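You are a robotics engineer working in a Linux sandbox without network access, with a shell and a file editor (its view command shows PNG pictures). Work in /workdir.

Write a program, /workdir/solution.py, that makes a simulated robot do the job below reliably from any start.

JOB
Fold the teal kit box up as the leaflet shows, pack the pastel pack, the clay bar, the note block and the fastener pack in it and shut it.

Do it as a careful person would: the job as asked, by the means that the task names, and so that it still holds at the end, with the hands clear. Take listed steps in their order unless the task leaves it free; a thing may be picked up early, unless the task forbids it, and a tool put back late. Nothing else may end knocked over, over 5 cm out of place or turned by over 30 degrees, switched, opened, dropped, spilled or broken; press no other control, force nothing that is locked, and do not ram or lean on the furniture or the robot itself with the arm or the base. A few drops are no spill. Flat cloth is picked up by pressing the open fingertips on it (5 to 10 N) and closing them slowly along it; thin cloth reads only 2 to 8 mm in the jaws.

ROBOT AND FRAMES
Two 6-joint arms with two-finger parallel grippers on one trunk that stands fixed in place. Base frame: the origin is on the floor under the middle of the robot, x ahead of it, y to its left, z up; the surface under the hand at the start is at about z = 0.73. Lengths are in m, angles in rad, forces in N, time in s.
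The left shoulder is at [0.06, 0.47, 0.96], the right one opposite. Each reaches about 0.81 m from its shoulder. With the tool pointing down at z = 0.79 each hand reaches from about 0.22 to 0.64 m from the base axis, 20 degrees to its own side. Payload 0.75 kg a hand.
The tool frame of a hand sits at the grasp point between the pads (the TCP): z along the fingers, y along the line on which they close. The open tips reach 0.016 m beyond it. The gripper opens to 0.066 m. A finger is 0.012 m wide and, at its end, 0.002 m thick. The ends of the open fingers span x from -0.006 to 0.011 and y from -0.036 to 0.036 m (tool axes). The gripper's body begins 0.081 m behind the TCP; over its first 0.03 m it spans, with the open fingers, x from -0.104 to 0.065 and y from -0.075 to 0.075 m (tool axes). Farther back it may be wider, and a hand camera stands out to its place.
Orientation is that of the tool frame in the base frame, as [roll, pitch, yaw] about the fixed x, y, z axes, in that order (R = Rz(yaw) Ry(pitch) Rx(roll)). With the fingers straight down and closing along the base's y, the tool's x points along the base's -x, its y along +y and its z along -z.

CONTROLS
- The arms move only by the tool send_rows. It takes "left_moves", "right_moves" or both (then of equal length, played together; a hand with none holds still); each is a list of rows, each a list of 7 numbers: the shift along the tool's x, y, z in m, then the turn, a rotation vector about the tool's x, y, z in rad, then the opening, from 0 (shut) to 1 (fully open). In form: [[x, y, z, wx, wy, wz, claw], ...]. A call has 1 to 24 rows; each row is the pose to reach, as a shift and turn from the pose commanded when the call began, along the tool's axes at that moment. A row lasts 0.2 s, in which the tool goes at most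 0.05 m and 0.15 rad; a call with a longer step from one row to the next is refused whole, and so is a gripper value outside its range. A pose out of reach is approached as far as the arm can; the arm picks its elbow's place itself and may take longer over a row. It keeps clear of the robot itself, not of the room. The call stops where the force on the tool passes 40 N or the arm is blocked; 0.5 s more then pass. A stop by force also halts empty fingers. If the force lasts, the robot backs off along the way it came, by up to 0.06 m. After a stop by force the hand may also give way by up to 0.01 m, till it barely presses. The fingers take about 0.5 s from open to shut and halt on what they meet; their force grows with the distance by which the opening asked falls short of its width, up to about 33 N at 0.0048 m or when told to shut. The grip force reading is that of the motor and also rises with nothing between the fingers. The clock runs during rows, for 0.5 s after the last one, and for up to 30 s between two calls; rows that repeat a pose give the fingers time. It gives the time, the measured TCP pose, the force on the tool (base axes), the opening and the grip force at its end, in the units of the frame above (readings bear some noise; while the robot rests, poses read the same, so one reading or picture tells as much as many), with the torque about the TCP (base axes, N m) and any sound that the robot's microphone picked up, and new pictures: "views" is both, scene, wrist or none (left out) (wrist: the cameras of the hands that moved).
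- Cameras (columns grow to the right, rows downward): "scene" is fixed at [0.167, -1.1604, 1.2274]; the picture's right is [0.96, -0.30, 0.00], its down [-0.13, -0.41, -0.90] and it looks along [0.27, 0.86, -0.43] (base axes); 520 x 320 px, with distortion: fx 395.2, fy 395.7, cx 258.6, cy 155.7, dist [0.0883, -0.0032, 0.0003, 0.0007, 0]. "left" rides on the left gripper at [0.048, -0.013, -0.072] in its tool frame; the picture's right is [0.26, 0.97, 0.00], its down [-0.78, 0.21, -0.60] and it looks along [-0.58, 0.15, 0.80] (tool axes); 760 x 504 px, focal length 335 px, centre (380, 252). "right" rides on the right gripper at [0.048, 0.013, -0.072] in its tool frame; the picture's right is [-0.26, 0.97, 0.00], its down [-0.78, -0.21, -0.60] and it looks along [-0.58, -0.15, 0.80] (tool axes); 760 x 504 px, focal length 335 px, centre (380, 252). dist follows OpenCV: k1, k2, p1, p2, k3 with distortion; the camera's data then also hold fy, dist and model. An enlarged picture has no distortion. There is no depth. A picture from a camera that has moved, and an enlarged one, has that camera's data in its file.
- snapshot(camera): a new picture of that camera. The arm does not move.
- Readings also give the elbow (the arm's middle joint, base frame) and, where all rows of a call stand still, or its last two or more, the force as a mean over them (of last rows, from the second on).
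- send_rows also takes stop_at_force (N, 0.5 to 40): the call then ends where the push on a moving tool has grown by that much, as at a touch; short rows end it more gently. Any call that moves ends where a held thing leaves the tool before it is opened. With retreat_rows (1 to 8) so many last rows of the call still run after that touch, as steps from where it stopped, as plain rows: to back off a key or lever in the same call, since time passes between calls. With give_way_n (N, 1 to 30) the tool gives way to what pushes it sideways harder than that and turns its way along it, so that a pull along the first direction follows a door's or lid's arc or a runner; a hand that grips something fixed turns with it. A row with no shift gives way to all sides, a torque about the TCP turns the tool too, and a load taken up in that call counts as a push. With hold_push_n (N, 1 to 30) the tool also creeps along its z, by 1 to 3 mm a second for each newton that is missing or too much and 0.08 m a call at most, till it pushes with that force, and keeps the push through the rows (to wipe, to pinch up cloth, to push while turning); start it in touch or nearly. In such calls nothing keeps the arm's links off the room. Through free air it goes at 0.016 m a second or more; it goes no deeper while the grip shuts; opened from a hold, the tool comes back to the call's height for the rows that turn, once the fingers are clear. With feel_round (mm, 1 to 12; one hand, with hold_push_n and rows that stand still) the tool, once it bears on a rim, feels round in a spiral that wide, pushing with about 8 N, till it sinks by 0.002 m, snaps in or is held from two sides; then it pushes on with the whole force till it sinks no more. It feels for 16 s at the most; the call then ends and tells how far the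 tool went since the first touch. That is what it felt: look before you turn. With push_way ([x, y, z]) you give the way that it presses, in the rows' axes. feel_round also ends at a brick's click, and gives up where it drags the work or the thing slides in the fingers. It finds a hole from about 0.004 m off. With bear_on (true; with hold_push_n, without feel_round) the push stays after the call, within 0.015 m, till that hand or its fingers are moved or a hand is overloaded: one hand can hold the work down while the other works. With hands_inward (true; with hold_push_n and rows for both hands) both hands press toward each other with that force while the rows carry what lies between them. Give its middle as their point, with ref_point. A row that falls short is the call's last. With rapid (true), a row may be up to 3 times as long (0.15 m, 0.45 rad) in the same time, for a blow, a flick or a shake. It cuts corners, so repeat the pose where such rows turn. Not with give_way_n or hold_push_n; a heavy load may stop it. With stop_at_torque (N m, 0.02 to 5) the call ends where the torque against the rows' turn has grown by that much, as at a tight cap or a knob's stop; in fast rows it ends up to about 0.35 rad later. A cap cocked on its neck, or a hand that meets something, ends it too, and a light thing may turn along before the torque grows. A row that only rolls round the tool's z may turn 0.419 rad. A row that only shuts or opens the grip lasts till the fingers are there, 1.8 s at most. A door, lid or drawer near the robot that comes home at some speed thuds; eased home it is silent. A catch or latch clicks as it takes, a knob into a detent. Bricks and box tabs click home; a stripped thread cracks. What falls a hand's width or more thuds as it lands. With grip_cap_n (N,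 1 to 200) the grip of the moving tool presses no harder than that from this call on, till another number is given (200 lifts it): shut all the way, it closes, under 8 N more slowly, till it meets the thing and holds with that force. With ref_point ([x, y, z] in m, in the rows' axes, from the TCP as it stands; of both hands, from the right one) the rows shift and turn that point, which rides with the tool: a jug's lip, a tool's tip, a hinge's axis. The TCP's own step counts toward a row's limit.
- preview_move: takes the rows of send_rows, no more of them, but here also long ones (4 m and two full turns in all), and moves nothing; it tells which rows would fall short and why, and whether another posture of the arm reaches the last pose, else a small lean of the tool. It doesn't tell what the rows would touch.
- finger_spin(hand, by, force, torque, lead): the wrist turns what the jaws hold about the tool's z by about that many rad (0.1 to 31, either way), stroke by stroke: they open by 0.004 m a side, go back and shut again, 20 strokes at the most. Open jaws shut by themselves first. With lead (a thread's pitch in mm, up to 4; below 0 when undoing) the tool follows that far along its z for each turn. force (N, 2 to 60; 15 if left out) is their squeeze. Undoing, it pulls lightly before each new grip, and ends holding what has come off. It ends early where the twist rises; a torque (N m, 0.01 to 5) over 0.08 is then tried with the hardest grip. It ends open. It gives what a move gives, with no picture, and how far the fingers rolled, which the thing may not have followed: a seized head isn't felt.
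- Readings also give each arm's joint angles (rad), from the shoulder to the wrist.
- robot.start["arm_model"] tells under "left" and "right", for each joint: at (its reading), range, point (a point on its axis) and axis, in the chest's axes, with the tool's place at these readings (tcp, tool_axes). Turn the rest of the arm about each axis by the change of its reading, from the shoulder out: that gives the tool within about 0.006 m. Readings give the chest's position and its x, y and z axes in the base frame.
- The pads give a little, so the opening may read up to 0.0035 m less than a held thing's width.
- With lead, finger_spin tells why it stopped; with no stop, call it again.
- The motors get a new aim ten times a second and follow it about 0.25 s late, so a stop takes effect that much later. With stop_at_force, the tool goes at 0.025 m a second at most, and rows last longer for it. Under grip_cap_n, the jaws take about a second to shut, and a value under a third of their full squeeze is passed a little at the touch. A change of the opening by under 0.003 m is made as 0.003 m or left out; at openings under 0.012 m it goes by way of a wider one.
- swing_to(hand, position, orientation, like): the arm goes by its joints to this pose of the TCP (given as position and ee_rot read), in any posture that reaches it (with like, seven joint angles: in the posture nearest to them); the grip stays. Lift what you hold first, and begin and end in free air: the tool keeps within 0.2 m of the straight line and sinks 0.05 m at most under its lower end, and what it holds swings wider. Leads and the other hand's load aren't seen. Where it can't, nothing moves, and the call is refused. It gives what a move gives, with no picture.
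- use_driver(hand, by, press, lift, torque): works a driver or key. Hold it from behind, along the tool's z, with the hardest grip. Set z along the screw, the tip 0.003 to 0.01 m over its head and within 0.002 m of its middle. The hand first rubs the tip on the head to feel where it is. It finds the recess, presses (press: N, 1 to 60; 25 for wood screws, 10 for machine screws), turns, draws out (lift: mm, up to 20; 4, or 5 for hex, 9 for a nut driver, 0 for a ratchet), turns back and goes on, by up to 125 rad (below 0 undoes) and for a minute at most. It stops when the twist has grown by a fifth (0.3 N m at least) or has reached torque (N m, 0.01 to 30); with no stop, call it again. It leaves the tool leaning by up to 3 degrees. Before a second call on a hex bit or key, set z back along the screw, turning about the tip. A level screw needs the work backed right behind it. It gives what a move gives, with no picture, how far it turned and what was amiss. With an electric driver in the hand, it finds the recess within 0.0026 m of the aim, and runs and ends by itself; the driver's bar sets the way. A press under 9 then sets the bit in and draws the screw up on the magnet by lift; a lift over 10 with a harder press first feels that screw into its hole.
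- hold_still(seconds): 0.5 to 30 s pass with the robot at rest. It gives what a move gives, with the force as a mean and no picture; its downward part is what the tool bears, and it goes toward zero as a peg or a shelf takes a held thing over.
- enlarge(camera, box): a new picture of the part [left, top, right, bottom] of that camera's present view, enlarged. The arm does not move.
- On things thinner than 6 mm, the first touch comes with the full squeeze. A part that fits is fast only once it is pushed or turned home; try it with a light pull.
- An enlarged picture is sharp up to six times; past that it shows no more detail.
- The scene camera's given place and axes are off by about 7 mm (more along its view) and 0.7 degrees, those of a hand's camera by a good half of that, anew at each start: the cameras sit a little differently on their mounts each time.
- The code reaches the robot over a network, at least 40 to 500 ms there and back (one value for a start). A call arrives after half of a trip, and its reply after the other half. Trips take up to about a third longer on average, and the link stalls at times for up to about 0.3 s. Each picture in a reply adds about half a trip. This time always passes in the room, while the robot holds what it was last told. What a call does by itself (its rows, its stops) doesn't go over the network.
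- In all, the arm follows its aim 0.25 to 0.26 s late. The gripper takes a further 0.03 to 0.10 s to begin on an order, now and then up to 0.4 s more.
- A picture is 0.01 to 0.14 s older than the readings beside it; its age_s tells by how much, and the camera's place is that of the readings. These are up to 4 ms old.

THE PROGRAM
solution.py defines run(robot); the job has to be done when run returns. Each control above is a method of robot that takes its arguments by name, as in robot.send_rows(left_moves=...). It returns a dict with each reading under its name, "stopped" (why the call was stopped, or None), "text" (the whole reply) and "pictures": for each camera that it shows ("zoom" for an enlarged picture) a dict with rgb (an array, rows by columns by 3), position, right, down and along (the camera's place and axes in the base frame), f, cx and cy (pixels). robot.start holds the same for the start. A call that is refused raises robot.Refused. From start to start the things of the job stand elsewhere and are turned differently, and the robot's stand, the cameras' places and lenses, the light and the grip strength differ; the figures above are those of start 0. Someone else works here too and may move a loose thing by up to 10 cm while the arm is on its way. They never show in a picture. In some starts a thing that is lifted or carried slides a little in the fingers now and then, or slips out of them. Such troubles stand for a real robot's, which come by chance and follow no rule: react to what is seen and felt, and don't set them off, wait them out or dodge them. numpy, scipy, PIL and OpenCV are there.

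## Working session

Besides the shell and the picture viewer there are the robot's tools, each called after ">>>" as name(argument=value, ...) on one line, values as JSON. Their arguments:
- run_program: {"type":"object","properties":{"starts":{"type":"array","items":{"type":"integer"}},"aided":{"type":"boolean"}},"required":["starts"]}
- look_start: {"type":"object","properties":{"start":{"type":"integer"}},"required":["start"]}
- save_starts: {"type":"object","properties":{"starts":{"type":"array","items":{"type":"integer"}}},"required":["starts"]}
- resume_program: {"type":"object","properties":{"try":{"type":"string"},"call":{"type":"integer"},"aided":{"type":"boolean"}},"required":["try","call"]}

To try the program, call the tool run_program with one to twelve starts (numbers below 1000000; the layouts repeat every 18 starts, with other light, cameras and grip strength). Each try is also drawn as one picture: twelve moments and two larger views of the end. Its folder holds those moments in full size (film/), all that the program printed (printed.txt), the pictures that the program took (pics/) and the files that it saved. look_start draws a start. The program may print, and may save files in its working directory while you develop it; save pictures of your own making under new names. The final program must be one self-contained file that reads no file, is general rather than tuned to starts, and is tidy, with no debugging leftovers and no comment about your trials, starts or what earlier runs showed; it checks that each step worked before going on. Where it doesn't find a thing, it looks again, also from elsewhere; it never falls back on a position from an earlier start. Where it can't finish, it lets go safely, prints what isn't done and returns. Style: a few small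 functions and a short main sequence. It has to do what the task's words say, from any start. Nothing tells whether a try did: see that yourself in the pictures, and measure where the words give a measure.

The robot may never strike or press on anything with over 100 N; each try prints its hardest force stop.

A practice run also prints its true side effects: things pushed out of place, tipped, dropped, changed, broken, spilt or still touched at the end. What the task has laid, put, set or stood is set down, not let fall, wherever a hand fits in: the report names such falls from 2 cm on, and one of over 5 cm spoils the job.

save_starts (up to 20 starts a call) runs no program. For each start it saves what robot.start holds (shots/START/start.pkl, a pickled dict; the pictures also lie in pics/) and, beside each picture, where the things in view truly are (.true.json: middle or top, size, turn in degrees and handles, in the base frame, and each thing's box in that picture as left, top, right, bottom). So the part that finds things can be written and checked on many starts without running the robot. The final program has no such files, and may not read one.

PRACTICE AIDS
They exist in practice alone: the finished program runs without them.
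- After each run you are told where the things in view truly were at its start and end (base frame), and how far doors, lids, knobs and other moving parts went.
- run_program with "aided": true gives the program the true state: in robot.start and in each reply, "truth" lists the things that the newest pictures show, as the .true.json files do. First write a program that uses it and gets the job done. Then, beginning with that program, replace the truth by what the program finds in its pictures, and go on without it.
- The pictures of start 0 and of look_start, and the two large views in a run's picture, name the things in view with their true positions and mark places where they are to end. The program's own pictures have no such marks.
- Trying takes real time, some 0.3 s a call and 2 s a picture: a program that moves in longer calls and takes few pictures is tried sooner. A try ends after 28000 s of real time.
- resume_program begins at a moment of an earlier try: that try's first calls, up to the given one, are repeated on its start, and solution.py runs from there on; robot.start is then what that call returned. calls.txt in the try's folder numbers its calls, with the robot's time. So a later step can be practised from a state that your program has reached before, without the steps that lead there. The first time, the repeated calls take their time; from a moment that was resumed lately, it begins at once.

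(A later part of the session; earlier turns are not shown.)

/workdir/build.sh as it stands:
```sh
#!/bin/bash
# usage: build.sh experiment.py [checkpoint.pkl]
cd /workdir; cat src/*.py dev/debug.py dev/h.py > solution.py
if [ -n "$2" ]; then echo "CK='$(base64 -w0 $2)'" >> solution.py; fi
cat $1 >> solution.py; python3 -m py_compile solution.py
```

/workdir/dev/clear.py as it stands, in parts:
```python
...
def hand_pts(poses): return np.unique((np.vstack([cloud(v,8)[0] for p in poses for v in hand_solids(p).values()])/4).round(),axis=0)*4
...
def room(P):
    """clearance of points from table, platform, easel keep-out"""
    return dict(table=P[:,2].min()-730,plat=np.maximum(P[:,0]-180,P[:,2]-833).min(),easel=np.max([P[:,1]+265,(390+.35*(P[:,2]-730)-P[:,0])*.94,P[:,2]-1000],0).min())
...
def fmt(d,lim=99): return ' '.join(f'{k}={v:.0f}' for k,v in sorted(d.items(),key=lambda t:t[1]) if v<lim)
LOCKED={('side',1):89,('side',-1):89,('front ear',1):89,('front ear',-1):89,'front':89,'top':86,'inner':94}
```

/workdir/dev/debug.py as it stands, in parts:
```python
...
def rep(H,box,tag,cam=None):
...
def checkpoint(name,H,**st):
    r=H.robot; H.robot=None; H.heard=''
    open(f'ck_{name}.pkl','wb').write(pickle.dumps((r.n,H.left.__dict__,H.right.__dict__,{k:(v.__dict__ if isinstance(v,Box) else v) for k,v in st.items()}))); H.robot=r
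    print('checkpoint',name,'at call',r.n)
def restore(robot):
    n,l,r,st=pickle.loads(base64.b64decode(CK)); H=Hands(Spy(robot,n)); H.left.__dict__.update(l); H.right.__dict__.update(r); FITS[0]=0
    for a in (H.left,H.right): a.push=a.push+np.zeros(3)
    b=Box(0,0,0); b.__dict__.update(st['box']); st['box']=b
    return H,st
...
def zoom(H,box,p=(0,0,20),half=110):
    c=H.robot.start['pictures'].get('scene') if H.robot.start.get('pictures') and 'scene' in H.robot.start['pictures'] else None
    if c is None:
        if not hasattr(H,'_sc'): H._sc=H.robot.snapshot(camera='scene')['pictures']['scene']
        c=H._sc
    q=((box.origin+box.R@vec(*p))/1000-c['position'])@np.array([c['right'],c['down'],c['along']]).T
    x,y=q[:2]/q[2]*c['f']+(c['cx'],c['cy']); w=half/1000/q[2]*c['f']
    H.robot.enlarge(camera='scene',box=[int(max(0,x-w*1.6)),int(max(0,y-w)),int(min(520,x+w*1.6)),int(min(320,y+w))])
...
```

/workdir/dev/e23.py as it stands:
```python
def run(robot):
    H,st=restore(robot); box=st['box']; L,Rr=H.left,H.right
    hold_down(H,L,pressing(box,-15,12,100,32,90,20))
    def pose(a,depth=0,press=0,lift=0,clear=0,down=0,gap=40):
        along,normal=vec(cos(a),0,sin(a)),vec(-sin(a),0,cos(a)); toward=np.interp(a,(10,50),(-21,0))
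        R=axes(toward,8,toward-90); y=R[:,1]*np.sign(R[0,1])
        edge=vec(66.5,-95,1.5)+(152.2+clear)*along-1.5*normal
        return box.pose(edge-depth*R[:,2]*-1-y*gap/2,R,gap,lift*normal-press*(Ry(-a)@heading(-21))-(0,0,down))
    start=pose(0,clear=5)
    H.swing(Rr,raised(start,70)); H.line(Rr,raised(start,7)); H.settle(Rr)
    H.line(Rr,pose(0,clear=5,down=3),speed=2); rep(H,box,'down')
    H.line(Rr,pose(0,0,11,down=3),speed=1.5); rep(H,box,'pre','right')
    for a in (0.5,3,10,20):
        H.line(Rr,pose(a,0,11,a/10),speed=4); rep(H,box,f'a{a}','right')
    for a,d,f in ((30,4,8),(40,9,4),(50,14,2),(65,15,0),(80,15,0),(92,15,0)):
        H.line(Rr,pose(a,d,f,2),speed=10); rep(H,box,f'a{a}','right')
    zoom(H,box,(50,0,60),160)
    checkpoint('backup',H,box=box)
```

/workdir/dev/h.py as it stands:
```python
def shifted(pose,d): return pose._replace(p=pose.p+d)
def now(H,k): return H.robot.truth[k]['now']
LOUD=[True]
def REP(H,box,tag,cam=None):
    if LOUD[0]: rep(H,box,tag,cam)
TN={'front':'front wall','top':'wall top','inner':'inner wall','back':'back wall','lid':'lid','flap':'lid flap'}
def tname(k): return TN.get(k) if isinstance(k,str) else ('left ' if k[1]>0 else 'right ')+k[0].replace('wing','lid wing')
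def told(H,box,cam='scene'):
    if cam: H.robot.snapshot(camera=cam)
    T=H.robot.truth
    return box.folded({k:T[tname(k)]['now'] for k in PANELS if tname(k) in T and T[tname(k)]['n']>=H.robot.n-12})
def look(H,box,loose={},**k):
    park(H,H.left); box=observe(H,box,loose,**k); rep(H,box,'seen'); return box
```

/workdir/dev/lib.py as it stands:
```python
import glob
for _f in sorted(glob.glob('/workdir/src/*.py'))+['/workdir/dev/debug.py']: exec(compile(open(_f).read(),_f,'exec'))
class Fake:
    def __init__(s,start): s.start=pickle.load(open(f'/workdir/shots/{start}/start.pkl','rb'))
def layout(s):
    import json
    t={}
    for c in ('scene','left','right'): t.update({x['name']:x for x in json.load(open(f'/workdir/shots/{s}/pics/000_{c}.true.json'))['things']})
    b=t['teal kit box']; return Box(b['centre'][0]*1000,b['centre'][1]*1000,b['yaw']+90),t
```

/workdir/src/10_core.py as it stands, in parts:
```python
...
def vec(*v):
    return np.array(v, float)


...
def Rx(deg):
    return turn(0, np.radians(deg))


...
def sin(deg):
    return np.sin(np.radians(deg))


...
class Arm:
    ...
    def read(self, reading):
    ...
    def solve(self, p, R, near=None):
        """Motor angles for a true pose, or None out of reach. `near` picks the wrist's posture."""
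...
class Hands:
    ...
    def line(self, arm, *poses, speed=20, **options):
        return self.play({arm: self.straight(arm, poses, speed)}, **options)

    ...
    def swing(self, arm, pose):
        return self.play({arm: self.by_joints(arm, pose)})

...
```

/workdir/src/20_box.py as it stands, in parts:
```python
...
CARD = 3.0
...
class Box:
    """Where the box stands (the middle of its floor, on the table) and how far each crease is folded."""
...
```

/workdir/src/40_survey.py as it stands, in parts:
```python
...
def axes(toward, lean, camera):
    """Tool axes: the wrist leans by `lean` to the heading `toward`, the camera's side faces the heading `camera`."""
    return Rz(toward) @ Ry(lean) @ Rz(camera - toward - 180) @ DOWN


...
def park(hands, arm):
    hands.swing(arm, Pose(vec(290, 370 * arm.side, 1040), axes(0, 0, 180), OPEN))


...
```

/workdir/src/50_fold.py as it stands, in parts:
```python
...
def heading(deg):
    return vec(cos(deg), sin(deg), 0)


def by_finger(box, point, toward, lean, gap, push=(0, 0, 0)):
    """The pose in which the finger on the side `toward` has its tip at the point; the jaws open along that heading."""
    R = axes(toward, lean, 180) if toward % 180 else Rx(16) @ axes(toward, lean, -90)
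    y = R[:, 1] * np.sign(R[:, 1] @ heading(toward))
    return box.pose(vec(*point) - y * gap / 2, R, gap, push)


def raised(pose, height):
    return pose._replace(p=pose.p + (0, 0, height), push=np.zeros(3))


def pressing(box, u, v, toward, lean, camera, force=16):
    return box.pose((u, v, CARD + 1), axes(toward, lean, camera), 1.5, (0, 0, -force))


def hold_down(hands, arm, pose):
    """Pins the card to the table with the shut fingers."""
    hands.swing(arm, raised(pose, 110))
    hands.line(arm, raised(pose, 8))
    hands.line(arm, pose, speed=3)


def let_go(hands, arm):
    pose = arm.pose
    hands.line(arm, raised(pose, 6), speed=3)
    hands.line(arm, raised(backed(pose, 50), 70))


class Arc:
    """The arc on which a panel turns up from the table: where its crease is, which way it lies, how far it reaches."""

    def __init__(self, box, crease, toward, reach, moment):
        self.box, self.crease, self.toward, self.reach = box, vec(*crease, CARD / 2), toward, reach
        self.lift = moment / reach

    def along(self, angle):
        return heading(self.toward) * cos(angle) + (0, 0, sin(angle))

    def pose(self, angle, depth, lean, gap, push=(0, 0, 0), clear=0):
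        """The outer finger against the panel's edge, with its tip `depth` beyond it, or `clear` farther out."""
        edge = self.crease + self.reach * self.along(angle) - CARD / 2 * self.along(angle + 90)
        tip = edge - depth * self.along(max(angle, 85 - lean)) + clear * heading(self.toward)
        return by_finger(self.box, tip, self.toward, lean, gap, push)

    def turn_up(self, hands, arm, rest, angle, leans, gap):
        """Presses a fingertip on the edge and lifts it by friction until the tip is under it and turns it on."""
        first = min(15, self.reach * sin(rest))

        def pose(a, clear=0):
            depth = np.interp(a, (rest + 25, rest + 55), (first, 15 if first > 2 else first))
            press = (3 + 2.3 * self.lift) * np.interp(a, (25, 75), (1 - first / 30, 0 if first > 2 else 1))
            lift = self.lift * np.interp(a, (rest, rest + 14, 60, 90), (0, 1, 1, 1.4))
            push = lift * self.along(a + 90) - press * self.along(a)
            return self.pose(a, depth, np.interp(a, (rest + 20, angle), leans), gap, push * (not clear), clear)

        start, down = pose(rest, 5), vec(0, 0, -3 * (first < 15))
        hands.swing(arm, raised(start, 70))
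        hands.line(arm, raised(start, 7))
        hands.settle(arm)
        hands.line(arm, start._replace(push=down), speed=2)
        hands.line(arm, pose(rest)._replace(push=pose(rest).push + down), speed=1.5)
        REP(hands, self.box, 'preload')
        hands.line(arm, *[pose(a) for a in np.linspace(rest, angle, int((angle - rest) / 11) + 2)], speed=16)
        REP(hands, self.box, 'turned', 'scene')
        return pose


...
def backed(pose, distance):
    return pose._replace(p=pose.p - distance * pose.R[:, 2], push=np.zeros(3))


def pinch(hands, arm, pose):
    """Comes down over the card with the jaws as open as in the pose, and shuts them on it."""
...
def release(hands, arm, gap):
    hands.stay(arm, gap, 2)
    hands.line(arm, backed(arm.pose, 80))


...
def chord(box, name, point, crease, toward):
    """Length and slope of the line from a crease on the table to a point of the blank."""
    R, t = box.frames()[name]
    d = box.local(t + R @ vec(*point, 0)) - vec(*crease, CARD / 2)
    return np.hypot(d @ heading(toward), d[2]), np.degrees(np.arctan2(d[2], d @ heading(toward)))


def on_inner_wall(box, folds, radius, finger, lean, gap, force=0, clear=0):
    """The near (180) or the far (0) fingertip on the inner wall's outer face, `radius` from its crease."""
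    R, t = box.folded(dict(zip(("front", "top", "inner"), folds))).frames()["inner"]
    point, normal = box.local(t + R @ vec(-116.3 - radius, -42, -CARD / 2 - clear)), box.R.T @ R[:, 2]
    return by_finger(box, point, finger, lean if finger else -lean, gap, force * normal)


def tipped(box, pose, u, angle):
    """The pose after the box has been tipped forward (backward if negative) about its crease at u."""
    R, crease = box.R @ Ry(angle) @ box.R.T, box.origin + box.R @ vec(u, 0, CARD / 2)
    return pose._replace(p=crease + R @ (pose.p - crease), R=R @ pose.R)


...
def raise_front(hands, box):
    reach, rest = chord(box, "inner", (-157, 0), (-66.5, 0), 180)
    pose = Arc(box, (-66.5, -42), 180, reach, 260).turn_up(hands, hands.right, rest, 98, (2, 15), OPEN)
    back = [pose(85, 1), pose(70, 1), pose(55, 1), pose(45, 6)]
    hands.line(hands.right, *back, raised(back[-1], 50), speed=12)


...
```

>>> resume_program(try="043_start7", call=348, aided=true)

```text
start 7: the program ran to its end; ended at 836 s after 30 calls; force stops 0; side effects: kit box is still touched; picture: runs/045_start7/film.png
truly, at the start (base frame, m): teal kit box middle [0.335, -0.153, 0.731], turned -84.0 degrees; pastel pack middle [0.423, 0.202, 0.747], turned -82.0 degrees; teal kit box inside top [0.337, -0.152, 0.733], turned -84.0 degrees; clay bar middle [0.333, 0.19, 0.748], turned -82.0 degrees; note block middle [0.436, 0.1, 0.747], turned -82.0 degrees; fastener pack middle [0.347, 0.088, 0.748], turned -82.0 degrees; school goods board middle [0.384, 0.151, 0.734], turned -82.0 degrees; teal kit box left front ear middle [0.235, -0.06, 0.731], turned to -0.0 degrees (shut 90.0, open 0.0); teal kit box left side middle [0.325, -0.05, 0.731], turned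 to 0.0 degrees (shut 90.0, open 0.0); teal kit box front wall middle [0.248, -0.162, 0.731], turned to -0.0 degrees (shut 90.0, open 0.0); teal kit box wall top middle [0.223, -0.164, 0.731], turned to -0.0 degrees (shut 90.0, open 0.0); teal kit box inner wall middle [0.198, -0.167, 0.731], turned to -0.0 degrees (shut 90.0, open 0.0); teal kit box left back ear middle [0.412, -0.041, 0.731], turned to 0.0 degrees (shut 90.0, open 0.0); teal kit box left lid wing middle [0.499, -0.042, 0.731], turned to 0.0 degrees (shut 90.0, open 0.0); teal kit box back wall middle [0.423, -0.143, 0.731], turned to -0.0 degrees (shut 90.0, open 0.0); teal kit box right front ear middle [0.256, -0.265, 0.731], turned to -0.0 degrees (shut 90.0, open 0.0)
truly, at the end (base frame, m): teal kit box middle [0.304, -0.102, 0.731], turned -91.0 degrees; pastel pack middle [0.423, 0.202, 0.747], turned -82.0 degrees; teal kit box inside top [0.306, -0.102, 0.733], turned -91.0 degrees; clay bar middle [0.333, 0.19, 0.748], turned -82.0 degrees; note block middle [0.436, 0.1, 0.747], turned -82.0 degrees; fastener pack middle [0.347, 0.088, 0.748], turned -82.0 degrees; teal kit box inner wall middle [0.244, -0.101, 0.754], turned to 93.7 degrees (shut 90.0, open 0.0); teal kit box front wall middle [0.237, -0.101, 0.753], turned to 89.3 degrees (shut 90.0, open 0.0); teal kit box wall top middle [0.24, -0.101, 0.775], turned to 85.4 degrees (shut 90.0, open 0.0); teal kit box left side middle [0.305, -0.021, 0.753], turned to 91.7 degrees (shut 90.0, open 0.0); teal kit box right front ear middle [0.24, -0.155, 0.753], turned to 89.6 degrees (shut 90.0, open 0.0); teal kit box left back ear middle [0.368, -0.046, 0.752], turned to 89.1 degrees (shut 90.0, open 0.0); teal kit box right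 side middle [0.303, -0.183, 0.753], turned to 90.8 degrees (shut 90.0, open 0.0); teal kit box back wall middle [0.392, -0.103, 0.731], turned to 0.1 degrees (shut 90.0, open 0.0); teal kit box right back ear middle [0.366, -0.16, 0.752], turned to 90.0 degrees (shut 90.0, open 0.0); teal kit box lid middle [0.472, -0.104, 0.75], turned to 17.3 degrees (shut 90.0, open 0.0)
truly, parts that move: teal kit box left front ear turns from 90 (shut) to 0 (open) degrees: -0 at the start, -0 to -0 on the way, -0 at the end; teal kit box left side turns from 90 (shut) to 0 (open) degrees: 0 at the start, 0 to 91.7 on the way, 91.7 at the end; teal kit box front wall turns from 90 (shut) to 0 (open) degrees: -0 at the start, -0 to 89.3 on the way, 89.3 at the end; teal kit box wall top turns from 90 (shut) to 0 (open) degrees: -0 at the start, -0 to 85.4 on the way, 85.4 at the end; teal kit box inner wall turns from 90 (shut) to 0 (open) degrees: -0 at the start, -0 to 93.7 on the way, 93.7 at the end; teal kit box left back ear turns from 90 (shut) to 0 (open) degrees: 0 at the start, 0 to 89.2 on the way, 89.1 at the end; teal kit box left lid wing turns from 90 (shut) to 0 (open) degrees: 0 at the start, 0 to 0 on the way, -0 at the end; teal kit box back wall turns from 90 (shut) to 0 (open) degrees: -0 at the start, -0 to 10.3 on the way, 0.1 at the end
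[354] down: front=89 inner=94 LBE=89 LS=92 RBE=90? RS=91 top=85 box(-5 -3 -0 y-0 t0) |l -15 11 5 e 0 -1 1 F -0 3 28 w2.2 g0 |r 203 -89 2 e -2 -1 -0 F -9 -8 9 w39.4 g0
[356] pre:  box(-5 -4 -0 y-0 t0) |l -15 11 5 e 0 -1 1 F -2 6 29 w2.2 g0 |r 201 -89 2 e 1 -1 -0 F 18 -2 0 w41.3 g5
[358] a0.5:  box(-5 -4 -0 y-0 t0) |l -15 11 5 e -0 -1 1 F -2 6 30 w2.2 g0 |r 201 -89 3 e 0 -1 -1 F 19 -2 -4 w41.6 g6
[360] a3: back=2 lid=2 box(-5 -4 -0 y-0 t0) |l -15 11 5 e -0 -1 1 F -2 5 29 w2.2 g0 |r 200 -89 11 e 0 -1 0 F 19 -1 -4 w41.6 g6
[362] a10: back=4 lid=7 RLW=2 box(-6 -4 -0 y-0 t0) |l -16 11 5 e -1 -1 1 F -2 5 28 w2.2 g0 |r 198 -90 29 e -1 -2 -1 F 15 -4 -2 w41.3 g6
[364] a20: back=9 lid=14 box(-6 -4 -0 y-0 t0) |l -16 11 5 e -1 -1 1 F -2 5 29 w2.2 g0 |r 190 -92 55 e -1 -2 -0 F 14 -3 0 w41.3 g5
[366] a30: lid=28 box(-6 -4 -0 y-0 t0) |l -16 11 5 e -1 -1 1 F -2 5 28 w2.2 g0 |r 179 -93 76 e -0 -2 1 F 14 -0 0 w40.6 g4
[368] a40: back=8 lid=41 box(-6 -4 -0 y-0 t0) |l -16 11 5 e -1 -1 1 F -2 6 28 w2.2 g0 |r 163 -95 92 e 0 -2 0 F 11 2 -0 w40.3 g2
[370] a50:  box(-6 -4 -0 y-0 t0) |l -16 11 5 e -1 -1 1 F -2 5 28 w1.9 g0 |r 146 -97 106 e 2 -2 -0 F 10 3 -1 w40.0 g1
[372] a65: back=0 lid=17 box(-6 -4 -0 y-0 t0) |l -16 11 5 e -1 -1 1 F -2 5 27 w1.9 g0
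[374] a80:  box(-6 -4 -0 y-0 t0) |l -16 11 5 e -1 -1 1 F -1 4 27 w1.9 g0
[376] a92:  box(-6 -4 -0 y-0 t0) |l -16 11 5 e -1 -1 1 F -2 5 26 w1.9 g0
checkpoint backup at call 378
```

```bash
cd /workdir && python3 - <<'E'
s=open('dev/e23.py').read()
s=s.replace("""    for a in (0.5,3,10,20):
        H.line(Rr,pose(a,0,11,a/10),speed=4); rep(H,box,f'a{a}','right')
    for a,d,f in ((30,4,8),(40,9,4),(50,14,2),(65,15,0),(80,15,0),(92,15,0)):
        H.line(Rr,pose(a,d,f,2),speed=10); rep(H,box,f'a{a}','right')""","""    H.line(Rr,pose(0.5,0,11),pose(2,0,8),speed=3)
    for a,d,f in ((6,0,5),(15,0,4),(25,0,3),(35,3,2),(45,9,1),(55,14,0),(75,15,0),(96,15,0)):
        H.line(Rr,pose(a,d,f,min(1.7,a/10)),speed=10); rep(H,box,f'a{a}','right')""")
open('dev/e23.py','w').write(s)
E
./build.sh dev/e23.py runs/043_start7/ck_backears.pkl
```

```text
(no output)
```

>>> resume_program(try="043_start7", call=348, aided=true)

```text
start 7: the program ran to its end; ended at 834 s after 27 calls; force stops 0; side effects: kit box is still touched; picture: runs/046_start7/film.png
truly, at the start (base frame, m): teal kit box middle [0.335, -0.153, 0.731], turned -84.0 degrees; pastel pack middle [0.423, 0.202, 0.747], turned -82.0 degrees; teal kit box inside top [0.337, -0.152, 0.733], turned -84.0 degrees; clay bar middle [0.333, 0.19, 0.748], turned -82.0 degrees; note block middle [0.436, 0.1, 0.747], turned -82.0 degrees; fastener pack middle [0.347, 0.088, 0.748], turned -82.0 degrees; school goods board middle [0.384, 0.151, 0.734], turned -82.0 degrees; teal kit box left front ear middle [0.235, -0.06, 0.731], turned to -0.0 degrees (shut 90.0, open 0.0); teal kit box left side middle [0.325, -0.05, 0.731], turned to 0.0 degrees (shut 90.0, open 0.0); teal kit box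 front wall middle [0.248, -0.162, 0.731], turned to -0.0 degrees (shut 90.0, open 0.0); teal kit box wall top middle [0.223, -0.164, 0.731], turned to -0.0 degrees (shut 90.0, open 0.0); teal kit box inner wall middle [0.198, -0.167, 0.731], turned to -0.0 degrees (shut 90.0, open 0.0); teal kit box left back ear middle [0.412, -0.041, 0.731], turned to 0.0 degrees (shut 90.0, open 0.0); teal kit box left lid wing middle [0.499, -0.042, 0.731], turned to 0.0 degrees (shut 90.0, open 0.0); teal kit box back wall middle [0.423, -0.143, 0.731], turned to -0.0 degrees (shut 90.0, open 0.0); teal kit box right front ear middle [0.256, -0.265, 0.731], turned to -0.0 degrees (shut 90.0, open 0.0)
truly, at the end (base frame, m): teal kit box middle [0.304, -0.102, 0.731], turned -91.0 degrees; pastel pack middle [0.423, 0.202, 0.747], turned -82.0 degrees; teal kit box inside top [0.306, -0.102, 0.733], turned -91.0 degrees; clay bar middle [0.333, 0.19, 0.748], turned -82.0 degrees; note block middle [0.436, 0.1, 0.747], turned -82.0 degrees; fastener pack middle [0.347, 0.088, 0.748], turned -82.0 degrees; teal kit box inner wall middle [0.245, -0.101, 0.754], turned to 93.7 degrees (shut 90.0, open 0.0); teal kit box front wall middle [0.238, -0.101, 0.753], turned to 89.3 degrees (shut 90.0, open 0.0); teal kit box wall top middle [0.241, -0.101, 0.775], turned to 85.4 degrees (shut 90.0, open 0.0); teal kit box left side middle [0.306, -0.021, 0.753], turned to 91.7 degrees (shut 90.0, open 0.0); teal kit box right front ear middle [0.24, -0.155, 0.753], turned to 89.6 degrees (shut 90.0, open 0.0); teal kit box left back ear middle [0.369, -0.047, 0.752], turned to 89.1 degrees (shut 90.0, open 0.0); teal kit box right side middle [0.303, -0.184, 0.753], turned to 90.8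 degrees (shut 90.0, open 0.0); teal kit box back wall middle [0.393, -0.104, 0.733], turned to 4.5 degrees (shut 90.0, open 0.0); teal kit box right back ear middle [0.367, -0.16, 0.752], turned to 90.0 degrees (shut 90.0, open 0.0); teal kit box lid middle [0.476, -0.106, 0.737], turned to -2.0 degrees (shut 90.0, open 0.0)
truly, parts that move: teal kit box left front ear turns from 90 (shut) to 0 (open) degrees: -0 at the start, -0 to -0 on the way, -0 at the end; teal kit box left side turns from 90 (shut) to 0 (open) degrees: 0 at the start, 0 to 91.7 on the way, 91.7 at the end; teal kit box front wall turns from 90 (shut) to 0 (open) degrees: -0 at the start, -0 to 89.3 on the way, 89.3 at the end; teal kit box wall top turns from 90 (shut) to 0 (open) degrees: -0 at the start, -0 to 85.4 on the way, 85.4 at the end; teal kit box inner wall turns from 90 (shut) to 0 (open) degrees: -0 at the start, -0 to 93.7 on the way, 93.7 at the end; teal kit box left back ear turns from 90 (shut) to 0 (open) degrees: 0 at the start, 0 to 89.2 on the way, 89.1 at the end; teal kit box left lid wing turns from 90 (shut) to 0 (open) degrees: 0 at the start, 0 to 0 on the way, -0 at the end; teal kit box back wall turns from 90 (shut) to 0 (open) degrees: -0 at the start, -0 to 24 on the way, 4.5 at the end
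[354] down: front=89 inner=94 LBE=89 LS=92 RBE=90? RS=91 top=85 box(-5 -3 -0 y-0 t0) |l -15 11 5 e 0 -1 1 F -1 3 27 w1.9 g0 |r 204 -88 2 e -1 -0 -1 F 1 -0 6 w39.4 g0
[356] pre:  box(-5 -3 -0 y-0 t0) |l -15 11 5 e 0 -1 1 F -1 5 31 w1.9 g0 |r 201 -87 2 e 1 1 -0 F 21 0 -2 w41.6 g6
[359] a6: back=4 lid=4 box(-5 -4 -0 y-0 t0) |l -15 11 5 e -0 -1 1 F -2 3 27 w1.9 g0 |r 200 -88 19 e 1 -0 1 F 15 2 -3 w40.6 g4
[361] a15: back=9 lid=9 box(-6 -4 -0 y-0 t0) |l -15 11 5 e -0 -1 1 F -0 3 27 w1.9 g0 |r 195 -89 44 e 0 -0 2 F 13 3 -3 w40.3 g2
[363] a25: back=15 lid=14 box(-6 -4 -0 y-0 t0) |l -15 11 5 e -0 -1 1 F -2 4 27 w1.9 g0 |r 186 -91 68 e 1 -1 0 F 12 3 -3 w40.3 g2
[365] a35: back=24 box(-6 -4 -0 y-0 t0) |l -15 11 5 e -0 -1 1 F -2 3 27 w1.9 g0 |r 174 -93 90 e 2 -1 2 F 12 4 -2 w40.3 g2
[367] a45: back=4 lid=-2 box(-6 -4 -0 y-0 t0) |l -15 11 5 e -0 -1 1 F -1 3 27 w1.9 g0 |r 151 -90 101 e -3 4 -1 F 9 6 -3 w39.7 g0
[369] a55:  box(-6 -4 -0 y-0 t0) |l -15 11 5 e -0 -1 1 F -2 3 26 w1.9 g0
[371] a75:  box(-6 -4 -0 y-0 t0) |l -15 10 5 e -0 -2 1 F -0 3 27 w1.9 g0
[373] a96:  box(-6 -4 -0 y-0 t0) |l -15 10 5 e -0 -2 1 F -0 3 26 w1.9 g0
checkpoint backup at call 375
```

```bash
cd /workdir && python3 - <<'E'
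s=open('src/50_fold.py').read()
s=s.replace('''def by_finger(box, point, toward, lean, gap, push=(0, 0, 0)):
    """The pose in which the finger on the side `toward` has its tip at the point; the jaws open along that heading."""
    R = axes(toward, lean, 180) if toward % 180 else Rx(16) @ axes(toward, lean, -90)
''','''def by_finger(box, point, toward, lean, gap, push=(0, 0, 0), tilt=0):
    """The pose in which the finger on the side `toward` has its tip at the point; the jaws open along that heading."""
    R = Rx(tilt) @ axes(toward, lean, toward + 90 * np.sign(sin(-135 - toward)))
''')
s=s.replace("return by_finger(box, point, finger, lean if finger else -lean, gap, force * normal)","return by_finger(box, point, finger, lean if finger else -lean, gap, force * normal, 16)")
s=s.replace('''    def __init__(self, box, crease, toward, reach, moment):
        self.box, self.crease, self.toward, self.reach = box, vec(*crease, CARD / 2), toward, reach
        self.lift = moment / reach
''','''    def __init__(self, box, crease, toward, reach, moment, slant=0, tilt=0):
        self.box, self.crease, self.toward, self.reach = box, vec(*crease, CARD / 2), toward, reach
        self.lift, self.slant, self.tilt = moment / reach, slant, tilt
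''')
s=s.replace("return by_finger(self.box, tip, self.toward, lean, gap, push)","return by_finger(self.box, tip, self.toward + self.slant, lean, gap, push, self.tilt)")
s=s.replace("""            push = lift * self.along(a + 90) - press * self.along(a)
""","""            press = max(press, np.interp(a, (0.5, 4), (11, 0)))
            push = lift * self.along(a + 90) - press * (self.along(a) + sin(self.slant) * heading(self.toward + 90))
""")
s=s.replace("""hands.line(arm, *[pose(a) for a in np.linspace(rest, angle, int((angle - rest) / 11) + 2)], speed=16)""",
"""hands.line(arm, *[pose(a) for a in np.geomspace(1, angle - rest + 1, 4)[1:3] + rest - 1 if a < rest + 11 and self.reach > 100],
                   *[pose(a) for a in np.linspace(rest, angle, int((angle - rest) / 11) + 2)[self.reach > 100:]], speed=16)""")
s=s.replace("Arc(box, (-66.5, -42), 180, reach, 260)","Arc(box, (-66.5, -42), 180, reach, 260, tilt=16)")
open('src/50_fold.py','w').write(s)
E
cat > dev/e23.py <<'E'
def run(robot):
    H,st=restore(robot); box=st['box']; L,Rr=H.left,H.right
    for _ in range(3):
        reach,rest=chord(box,('wing',-1),(218.7,-95),(66.5,0),0)
        hold_down(H,L,pressing(box,-15,12,100,32,90,20))
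        if rest>5: break
        arc=Arc(box,(66.5,-95),0,reach,260,slant=-21)
        pose=arc.turn_up(H,Rr,0,42,(8,8),40); rep(H,box,'pried','right')
        H.line(Rr,pose(38,16),raised(pose(38,16),70),speed=12); let_go(H,L)
        box=look(H,box,{'back':(0,60),'lid':(-10,40)},centre=(80,0,20)); park(H,Rr)
    checkpoint('pried',H,box=box)
    pose=Arc(box,(66.5,-95),0,reach,260).turn_up(H,Rr,rest,100,(8,4),40); rep(H,box,'up','right')
    zoom(H,box,(50,0,60),160)
    checkpoint('backup',H,box=box)
E
./build.sh dev/e23.py runs/043_start7/ck_backears.pkl
```

```text
(no output)
```

>>> resume_program(try="043_start7", call=348, aided=true)

```text
start 7: the program crashed; ended at 812 s after 7 calls; force stops 0; side effects: kit box is still touched; kit box right dust is still touched; picture: runs/047_start7/film.png
truly, at the start (base frame, m): teal kit box middle [0.335, -0.153, 0.731], turned -84.0 degrees; pastel pack middle [0.423, 0.202, 0.747], turned -82.0 degrees; teal kit box inside top [0.337, -0.152, 0.733], turned -84.0 degrees; clay bar middle [0.333, 0.19, 0.748], turned -82.0 degrees; note block middle [0.436, 0.1, 0.747], turned -82.0 degrees; fastener pack middle [0.347, 0.088, 0.748], turned -82.0 degrees; school goods board middle [0.384, 0.151, 0.734], turned -82.0 degrees; teal kit box left front ear middle [0.235, -0.06, 0.731], turned to -0.0 degrees (shut 90.0, open 0.0); teal kit box left side middle [0.325, -0.05, 0.731], turned to 0.0 degrees (shut 90.0, open 0.0); teal kit box front wall middle [0.248, -0.162, 0.731], turned to -0.0 degrees (shut 90.0, open 0.0); teal kit box wall top middle [0.223, -0.164, 0.731], turned to -0.0 degrees (shut 90.0, open 0.0); teal kit box inner wall middle [0.198, -0.167, 0.731],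 turned to -0.0 degrees (shut 90.0, open 0.0); teal kit box left back ear middle [0.412, -0.041, 0.731], turned to 0.0 degrees (shut 90.0, open 0.0); teal kit box left lid wing middle [0.499, -0.042, 0.731], turned to 0.0 degrees (shut 90.0, open 0.0); teal kit box back wall middle [0.423, -0.143, 0.731], turned to -0.0 degrees (shut 90.0, open 0.0); teal kit box right front ear middle [0.256, -0.265, 0.731], turned to -0.0 degrees (shut 90.0, open 0.0)
truly, at the end (base frame, m): teal kit box middle [0.305, -0.102, 0.731], turned -91.0 degrees; pastel pack middle [0.423, 0.202, 0.747], turned -82.0 degrees; teal kit box inside top [0.307, -0.102, 0.733], turned -91.0 degrees; clay bar middle [0.333, 0.19, 0.748], turned -82.0 degrees; note block middle [0.436, 0.1, 0.747], turned -82.0 degrees; fastener pack middle [0.347, 0.088, 0.748], turned -82.0 degrees; teal kit box right lid wing middle [0.478, -0.197, 0.732], turned to -0.2 degrees (shut 90.0, open 0.0); teal kit box front wall middle [0.238, -0.101, 0.753], turned to 89.3 degrees (shut 90.0, open 0.0); teal kit box wall top middle [0.241, -0.101, 0.775], turned to 85.4 degrees (shut 90.0, open 0.0); teal kit box left side middle [0.306, -0.021, 0.753], turned to 91.7 degrees (shut 90.0, open 0.0); teal kit box left back ear middle [0.369, -0.046, 0.752], turned to 89.1 degrees (shut 90.0, open 0.0); teal kit box lid middle [0.476, -0.104, 0.732], turned to -0.1 degrees (shut 90.0, open 0.0); teal kit box lid flap middle [0.555, -0.105, 0.732], turned to 0.1 degrees (shut 90.0, open 0.0); teal kit box right side middle [0.304, -0.183, 0.753], turned to 90.9 degrees (shut 90.0, open 0.0); teal kit box back wall middle [0.393, -0.103, 0.731], turned to 0.2 degrees (shut 90.0, open 0.0); teal kit box right back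 ear middle [0.367, -0.159, 0.752], turned to 90.0 degrees (shut 90.0, open 0.0)
truly, parts that move: teal kit box left front ear turns from 90 (shut) to 0 (open) degrees: -0 at the start, -0 to -0 on the way, -0 at the end; teal kit box left side turns from 90 (shut) to 0 (open) degrees: 0 at the start, 0 to 91.7 on the way, 91.7 at the end; teal kit box front wall turns from 90 (shut) to 0 (open) degrees: -0 at the start, -0 to 89.3 on the way, 89.3 at the end; teal kit box wall top turns from 90 (shut) to 0 (open) degrees: -0 at the start, -0 to 85.4 on the way, 85.4 at the end; teal kit box inner wall turns from 90 (shut) to 0 (open) degrees: -0 at the start, -0 to 93.7 on the way, 93.7 at the end; teal kit box left back ear turns from 90 (shut) to 0 (open) degrees: 0 at the start, 0 to 89.2 on the way, 89.1 at the end; teal kit box left lid wing turns from 90 (shut) to 0 (open) degrees: 0 at the start, 0 to 0 on the way, -0 at the end; teal kit box back wall turns from 90 (shut) to 0 (open) degrees: -0 at the start, -0 to 0.2 on the way, 0.2 at the end
[355] preload: front=89 inner=94 LBE=89 LS=92 RBE=90? RS=91 top=85 box(-5 -4 -0 y-0 t0) |l -15 11 5 e -0 -1 1 F -3 8 31 w2.2 g0 |r 201 -87 2 e 1 0 -0 F 18 -2 -2 w41.6 g6
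Traceback (most recent call last):
  File "solution.py", line 977, in run
    pose=arc.turn_up(H,Rr,0,42,(8,8),40); rep(H,box,'pried','right')
  File "solution.py", line 748, in turn_up
    *[pose(a) for a in np.linspace(rest, angle, int((angle - rest) / 11) + 2)[self.reach > 100:]], speed=16)
                       ~~~~~~~~~~~~~~~~~~~~~~~~~~~~~~~~~~~~~~~~~~~~~~~~~~~~~~^^^^^^^^^^^^^^^^^^^
TypeError: slice indices must be integers or None or have an __index__ method
```

```bash
cd /workdir && python3 - <<'E'
s=open('src/50_fold.py').read()
a=s.index("hands.line(arm, *[pose(a) for a in np.geomspace"); b=s.index("        REP(hands, self.box, 'turned'")
s=s[:a]+"hands.line(arm, *[pose(a) for a in np.linspace(rest + np.degrees(8 / self.reach), angle, int((angle - rest) / 11) + 1)], speed=16)\n"+s[b:]
s=s.replace("press = max(press, np.interp(a, (0.5, 4), (11, 0)))","press = max(press, 11 * (a == 0))")
open('src/50_fold.py','w').write(s)
E
./build.sh dev/e23.py runs/043_start7/ck_backears.pkl
```

```text
(no output)
```

>>> resume_program(try="043_start7", call=348, aided=true)

```text
start 7: the program ran to its end; ended at 869 s after 36 calls; force stops 0; side effects: kit box is still touched; picture: runs/048_start7/film.png
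truly, at the start (base frame, m): teal kit box middle [0.335, -0.153, 0.731], turned -84.0 degrees; pastel pack middle [0.423, 0.202, 0.747], turned -82.0 degrees; teal kit box inside top [0.337, -0.152, 0.733], turned -84.0 degrees; clay bar middle [0.333, 0.19, 0.748], turned -82.0 degrees; note block middle [0.436, 0.1, 0.747], turned -82.0 degrees; fastener pack middle [0.347, 0.088, 0.748], turned -82.0 degrees; school goods board middle [0.384, 0.151, 0.734], turned -82.0 degrees; teal kit box left front ear middle [0.235, -0.06, 0.731], turned to -0.0 degrees (shut 90.0, open 0.0); teal kit box left side middle [0.325, -0.05, 0.731], turned to 0.0 degrees (shut 90.0, open 0.0); teal kit box front wall middle [0.248, -0.162, 0.731], turned to -0.0 degrees (shut 90.0, open 0.0); teal kit box wall top middle [0.223, -0.164, 0.731], turned to -0.0 degrees (shut 90.0, open 0.0); teal kit box inner wall middle [0.198, -0.167, 0.731], turned to -0.0 degrees (shut 90.0, open 0.0); teal kit box left back ear middle [0.412, -0.041, 0.731], turned to 0.0 degrees (shut 90.0, open 0.0); teal kit box left lid wing middle [0.499, -0.042, 0.731], turned to 0.0 degrees (shut 90.0, open 0.0); teal kit box back wall middle [0.423, -0.143, 0.731], turned to -0.0 degrees (shut 90.0, open 0.0); teal kit box right front ear middle [0.256, -0.265, 0.731], turned to -0.0 degrees (shut 90.0, open 0.0)
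truly, at the end (base frame, m): teal kit box middle [0.304, -0.103, 0.731], turned -91.0 degrees; pastel pack middle [0.423, 0.202, 0.747], turned -82.0 degrees; teal kit box inside top [0.306, -0.103, 0.733], turned -91.0 degrees; clay bar middle [0.333, 0.19, 0.748], turned -82.0 degrees; note block middle [0.436, 0.1, 0.747], turned -82.0 degrees; fastener pack middle [0.347, 0.088, 0.748], turned -82.0 degrees; teal kit box inner wall middle [0.245, -0.101, 0.754], turned to 93.7 degrees (shut 90.0, open 0.0); teal kit box front wall middle [0.237, -0.101, 0.753], turned to 89.3 degrees (shut 90.0, open 0.0); teal kit box wall top middle [0.241, -0.101, 0.775], turned to 85.3 degrees (shut 90.0, open 0.0); teal kit box left side middle [0.306, -0.022, 0.753], turned to 91.7 degrees (shut 90.0, open 0.0); teal kit box right front ear middle [0.24, -0.155, 0.753], turned to 89.6 degrees (shut 90.0, open 0.0); teal kit box left back ear middle [0.369, -0.048, 0.752], turned to 89.1 degrees (shut 90.0, open 0.0); teal kit box right side middle [0.303, -0.184, 0.753], turned to 90.8 degrees (shut 90.0, open 0.0); teal kit box back wall middle [0.392, -0.105, 0.731], turned to 0.1 degrees (shut 90.0, open 0.0); teal kit box right back ear middle [0.366, -0.161, 0.752], turned to 90.0 degrees (shut 90.0, open 0.0); teal kit box lid middle [0.475, -0.106, 0.742], turned to 9.8 degrees (shut 90.0, open 0.0)
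truly, parts that move: teal kit box left front ear turns from 90 (shut) to 0 (open) degrees: -0 at the start, -0 to -0 on the way, -0 at the end; teal kit box left side turns from 90 (shut) to 0 (open) degrees: 0 at the start, 0 to 91.7 on the way, 91.7 at the end; teal kit box front wall turns from 90 (shut) to 0 (open) degrees: -0 at the start, -0 to 89.3 on the way, 89.3 at the end; teal kit box wall top turns from 90 (shut) to 0 (open) degrees: -0 at the start, -0 to 85.4 on the way, 85.3 at the end; teal kit box inner wall turns from 90 (shut) to 0 (open) degrees: -0 at the start, -0 to 93.7 on the way, 93.7 at the end; teal kit box left back ear turns from 90 (shut) to 0 (open) degrees: 0 at the start, 0 to 89.2 on the way, 89.1 at the end; teal kit box left lid wing turns from 90 (shut) to 0 (open) degrees: 0 at the start, 0 to 0 on the way, -0 at the end; teal kit box back wall turns from 90 (shut) to 0 (open) degrees: -0 at the start, -0 to 10 on the way, 0.1 at the end
[355] preload: front=89 inner=94 LBE=89 LS=92 RBE=90? RS=91 top=85 box(-5 -3 -0 y-0 t0) |l -17 10 5 e -2 -2 1 F -6 10 30 w1.9 g0 |r 201 -87 3 e 1 1 -0 F 19 -1 -1 w41.6 g6
[357] turned: back=9 lid=44 box(-6 -4 -0 y-0 t0) |l -18 10 5 e -3 -2 1 F -4 6 28 w1.9 g0 |r 157 -89 100 e -6 -1 -5 F 11 2 -0 w40.3 g2
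[358] pried:  box(-6 -4 -0 y-0 t0) |l -18 10 5 e -3 -2 1 F -4 6 28 w1.9 g0 |r 157 -89 100 e -6 -1 -5 F 11 2 -0 w40.3 g2
  fit1: 310.3 -98.2 -1.0 front=88~0 top=85~3 inner=94~3 back=0~2 lid=14~2 LS=95~1 LFE=88~3 LBE=90~3 RS=96~1 RFE=86~1 RBE=89~3 n=311/387
[368] seen: back=-0 lid=14 box(-6 -3 1 y0 t0)
checkpoint pried at call 372
[379] preload: lid=2 box(-6 -4 -0 y0 t0) |l -17 10 5 e -2 -2 1 F -5 11 32 w0.6 g0 |r 184 -91 10 e -8 4 -5 F 10 6 -4 w39.7 g0
[381] turned: lid=10 box(-6 -5 -0 y0 t0) |l -17 10 5 e -2 -2 1 F -4 11 32 w0.6 g0
[382] up:  box(-6 -5 -0 y0 t0) |l -17 10 5 e -2 -2 1 F -4 11 32 w0.6 g0
checkpoint backup at call 384
```

```bash
cd /workdir
cat > dev/c5.py <<'E'
exec(open('/workdir/dev/clear.py').read())
for Y in (-80,-160):
  box=Box(310,Y,0,730,LOCKED)
  for tilt in (0,15):
    g=box.pose((-63,-42,26),Rx(tilt)@axes(0,0,-90),30)
    for A in (45,55,62):
      ps=[tipped(box,g,66.5,a) for a in np.linspace(0,A,7)]
      print(Y,tilt,A,reach(Rr,ps),Rr.solve(ps[-1].p,ps[-1].R),fmt(room(hand_pts(ps))))
E
python3 dev/c5.py
```

```text
-80 0 45 1.2130283798225028 [ 0.7  0.8  1.2  0.5  1.7 -0.9] plat=15 table=26 easel=81
-80 0 55 0.9598038858471496 [ 0.7  1.   1.   0.6  2.  -0.9] plat=15 table=26 easel=81
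-80 0 62 None None plat=15 table=26 easel=81
-80 15 45 1.4540951484444253 [ 0.6  0.7  1.5  0.7  1.5 -1. ] plat=7 table=26 easel=64
-80 15 55 1.2441289534237974 [ 0.6  0.8  1.2  0.7  1.7 -1. ] plat=7 table=26 easel=57
-80 15 62 1.0759382524605041 [ 0.6  0.9  1.1  0.8  1.9 -0.9] plat=7 table=26 easel=57
-160 0 45 1.5096641154394226 [ 0.6  0.7  1.5  0.4  1.7 -1.1] plat=15 table=26 easel=41
-160 0 55 1.2994659183676562 [ 0.6  0.8  1.3  0.5  1.9 -1.1] plat=15 easel=23 table=26
-160 0 62 1.1337597031531543 [ 0.5  0.9  1.1  0.5  2.1 -1. ] easel=7 plat=15 table=26
-160 15 45 1.6818127235381275 [ 0.5  0.6  1.7  0.6  1.5 -1.2] easel=-6 plat=7 table=26
-160 15 55 1.4867759371757765 [ 0.5  0.7  1.5  0.6  1.7 -1.1] easel=-15 plat=7 table=26
-160 15 62 1.339602785405308 [ 0.4  0.8  1.3  0.7  1.9 -1.1] easel=-15 plat=7 table=26
```

```bash
cd /workdir && python3 - <<'E'
s=open('src/50_fold.py').read()
s=s.replace('''        start, down = pose(rest, 5), vec(0, 0, -3 * (first < 15))
        hands.swing(arm, raised(start, 70))
        hands.line(arm, raised(start, 7))
''','''        start, down = pose(rest, 5 + first / 4), vec(0, 0, -3 * (first < 15))
        hands.swing(arm, backed(start, 70))
        hands.line(arm, backed(start, 7))
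''')
s+='''

def crease_back(hands, box):
    """Tips the box's body backward by its front wall, so that the back wall and the lid stand off the table afterwards."""
    grip = box.pose((-63, -42, 26), axes(0, 0, -90), 32)
    pinch(hands, hands.right, grip)
    arc = [tipped(box, grip._replace(gap=0, push=vec(0, 0, -2)), 66.5, a) for a in np.linspace(0, 54, 7)]
    hands.line(hands.right, *arc, speed=12)
    REP(hands, box, 'tipped', 'scene')
    hands.robot.hold_still(seconds=10)
    hands.line(hands.right, *arc[::-1], speed=12)
    release(hands, hands.right, grip.gap)
'''
open('src/50_fold.py','w').write(s)
E
cat > dev/e23.py <<'E'
def run(robot):
    H,st=restore(robot); box=st['box']; L,Rr=H.left,H.right
    crease_back(H,box)
    box=look(H,box,{'back':(0,60),'lid':(-10,20)},centre=(80,0,20)); park(H,Rr)
    checkpoint('pried',H,box=box)
    reach,rest=chord(box,('wing',-1),(218.7,-95),(66.5,0),0)
    hold_down(H,L,pressing(box,-15,12,100,32,90,20))
    pose=Arc(box,(66.5,-95),0,reach,200).turn_up(H,Rr,rest,100,(8,4),40); rep(H,box,'up','right')
    zoom(H,box,(50,0,60),160)
    checkpoint('backup',H,box=box)
E
./build.sh dev/e23.py runs/043_start7/ck_backears.pkl
```

```text
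(no output)
```

>>> resume_program(try="043_start7", call=348, aided=true)

```text
start 7: the program ran to its end; ended at 866 s after 31 calls; force stops 0; side effects: kit box is still touched; kit box right dust is still touched; kit box lid is still touched; picture: runs/049_start7/film.png
truly, at the start (base frame, m): teal kit box middle [0.335, -0.153, 0.731], turned -84.0 degrees; pastel pack middle [0.423, 0.202, 0.747], turned -82.0 degrees; teal kit box inside top [0.337, -0.152, 0.733], turned -84.0 degrees; clay bar middle [0.333, 0.19, 0.748], turned -82.0 degrees; note block middle [0.436, 0.1, 0.747], turned -82.0 degrees; fastener pack middle [0.347, 0.088, 0.748], turned -82.0 degrees; school goods board middle [0.384, 0.151, 0.734], turned -82.0 degrees; teal kit box left front ear middle [0.235, -0.06, 0.731], turned to -0.0 degrees (shut 90.0, open 0.0); teal kit box left side middle [0.325, -0.05, 0.731], turned to 0.0 degrees (shut 90.0, open 0.0); teal kit box front wall middle [0.248, -0.162, 0.731], turned to -0.0 degrees (shut 90.0, open 0.0); teal kit box wall top middle [0.223, -0.164, 0.731], turned to -0.0 degrees (shut 90.0, open 0.0); teal kit box inner wall middle [0.198, -0.167, 0.731], turned to -0.0 degrees (shut 90.0, open 0.0); teal kit box left back ear middle [0.412, -0.041, 0.731], turned to 0.0 degrees (shut 90.0, open 0.0); teal kit box left lid wing middle [0.499, -0.042, 0.731], turned to 0.0 degrees (shut 90.0, open 0.0); teal kit box back wall middle [0.423, -0.143, 0.731], turned to -0.0 degrees (shut 90.0, open 0.0); teal kit box right front ear middle [0.256, -0.265, 0.731], turned to -0.0 degrees (shut 90.0, open 0.0)
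truly, at the end (base frame, m): teal kit box middle [0.306, -0.104, 0.731], turned -92.0 degrees; pastel pack middle [0.423, 0.202, 0.747], turned -82.0 degrees; teal kit box inside top [0.308, -0.104, 0.733], turned -92.0 degrees; clay bar middle [0.333, 0.19, 0.748], turned -82.0 degrees; note block middle [0.436, 0.1, 0.747], turned -82.0 degrees; fastener pack middle [0.347, 0.088, 0.748], turned -82.0 degrees; teal kit box inner wall middle [0.246, -0.102, 0.755], turned to 101.4 degrees (shut 90.0, open 0.0); teal kit box front wall middle [0.239, -0.102, 0.753], turned to 89.5 degrees (shut 90.0, open 0.0); teal kit box right lid wing middle [0.354, -0.199, 0.837], turned to 1.7 degrees (shut 90.0, open 0.0); teal kit box wall top middle [0.243, -0.102, 0.775], turned to 77.5 degrees (shut 90.0, open 0.0); teal kit box left side middle [0.309, -0.023, 0.753], turned to 91.6 degrees (shut 90.0, open 0.0); teal kit box right front ear middle [0.241, -0.156, 0.753], turned to 89.6 degrees (shut 90.0, open 0.0); teal kit box back wall middle [0.372, -0.106, 0.753], turned to 90.6 degrees (shut 90.0, open 0.0); teal kit box left back ear middle [0.371, -0.05, 0.752], turned to 90.1 degrees (shut 90.0, open 0.0); teal kit box lid flap middle [0.339, -0.105, 0.911], turned to 1.0 degrees (shut 90.0, open 0.0); teal kit box right side middle [0.303, -0.185, 0.753], turned to 90.8 degrees (shut 90.0, open 0.0)
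truly, parts that move: teal kit box left front ear turns from 90 (shut) to 0 (open) degrees: -0 at the start, -0 to -0 on the way, -0 at the end; teal kit box left side turns from 90 (shut) to 0 (open) degrees: 0 at the start, 0 to 91.7 on the way, 91.6 at the end; teal kit box front wall turns from 90 (shut) to 0 (open) degrees: -0 at the start, -0 to 90.6 on the way, 89.5 at the end; teal kit box wall top turns from 90 (shut) to 0 (open) degrees: -0 at the start, -0 to 85.4 on the way, 77.5 at the end; teal kit box inner wall turns from 90 (shut) to 0 (open) degrees: -0 at the start, -0 to 102.9 on the way, 101.4 at the end; teal kit box left back ear turns from 90 (shut) to 0 (open) degrees: 0 at the start, 0 to 90.1 on the way, 90.1 at the end; teal kit box left lid wing turns from 90 (shut) to 0 (open) degrees: 0 at the start, 0 to 0.2 on the way, 0.2 at the end; teal kit box back wall turns from 90 (shut) to 0 (open) degrees: -0 at the start, -0 to 90.6 on the way, 90.6 at the end
[355] tipped: back=39 front=91 inner=97 LBE=89 LS=92 lid=8 RBE=89 RS=91 top=83 box(28 -2 55 y-0 t46)
  fit1: 312.3 -97.8 -1.4 front=89~1 top=85~3 inner=94~3 back=16~2 lid=3~2 LS=94~1 LFE=88~3 LBE=90~3 RS=94~1 RFE=86~1 RBE=89~3 n=283/338
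[366] seen: back=18 inner=101 lid=0 top=77 box(-6 -3 -0 y0 t0)
checkpoint pried at call 367
[374] preload: back=20 box(-6 -5 -0 y-1 t0) |l -16 10 5 e -1 -2 1 F -4 10 30 w1.3 g0 |r 192 -95 38 e 4 -0 2 F 10 3 -1 w40.6 g3
[376] turned: back=91 lid=13 RLW=2 box(-6 -6 -0 y-1 t0) |l -16 10 5 e -1 -2 1 F -4 10 30 w1.3 g0
[377] up:  box(-6 -6 -0 y-1 t0) |l -16 10 5 e -1 -2 1 F -4 10 30 w1.3 g0
checkpoint backup at call 379
```

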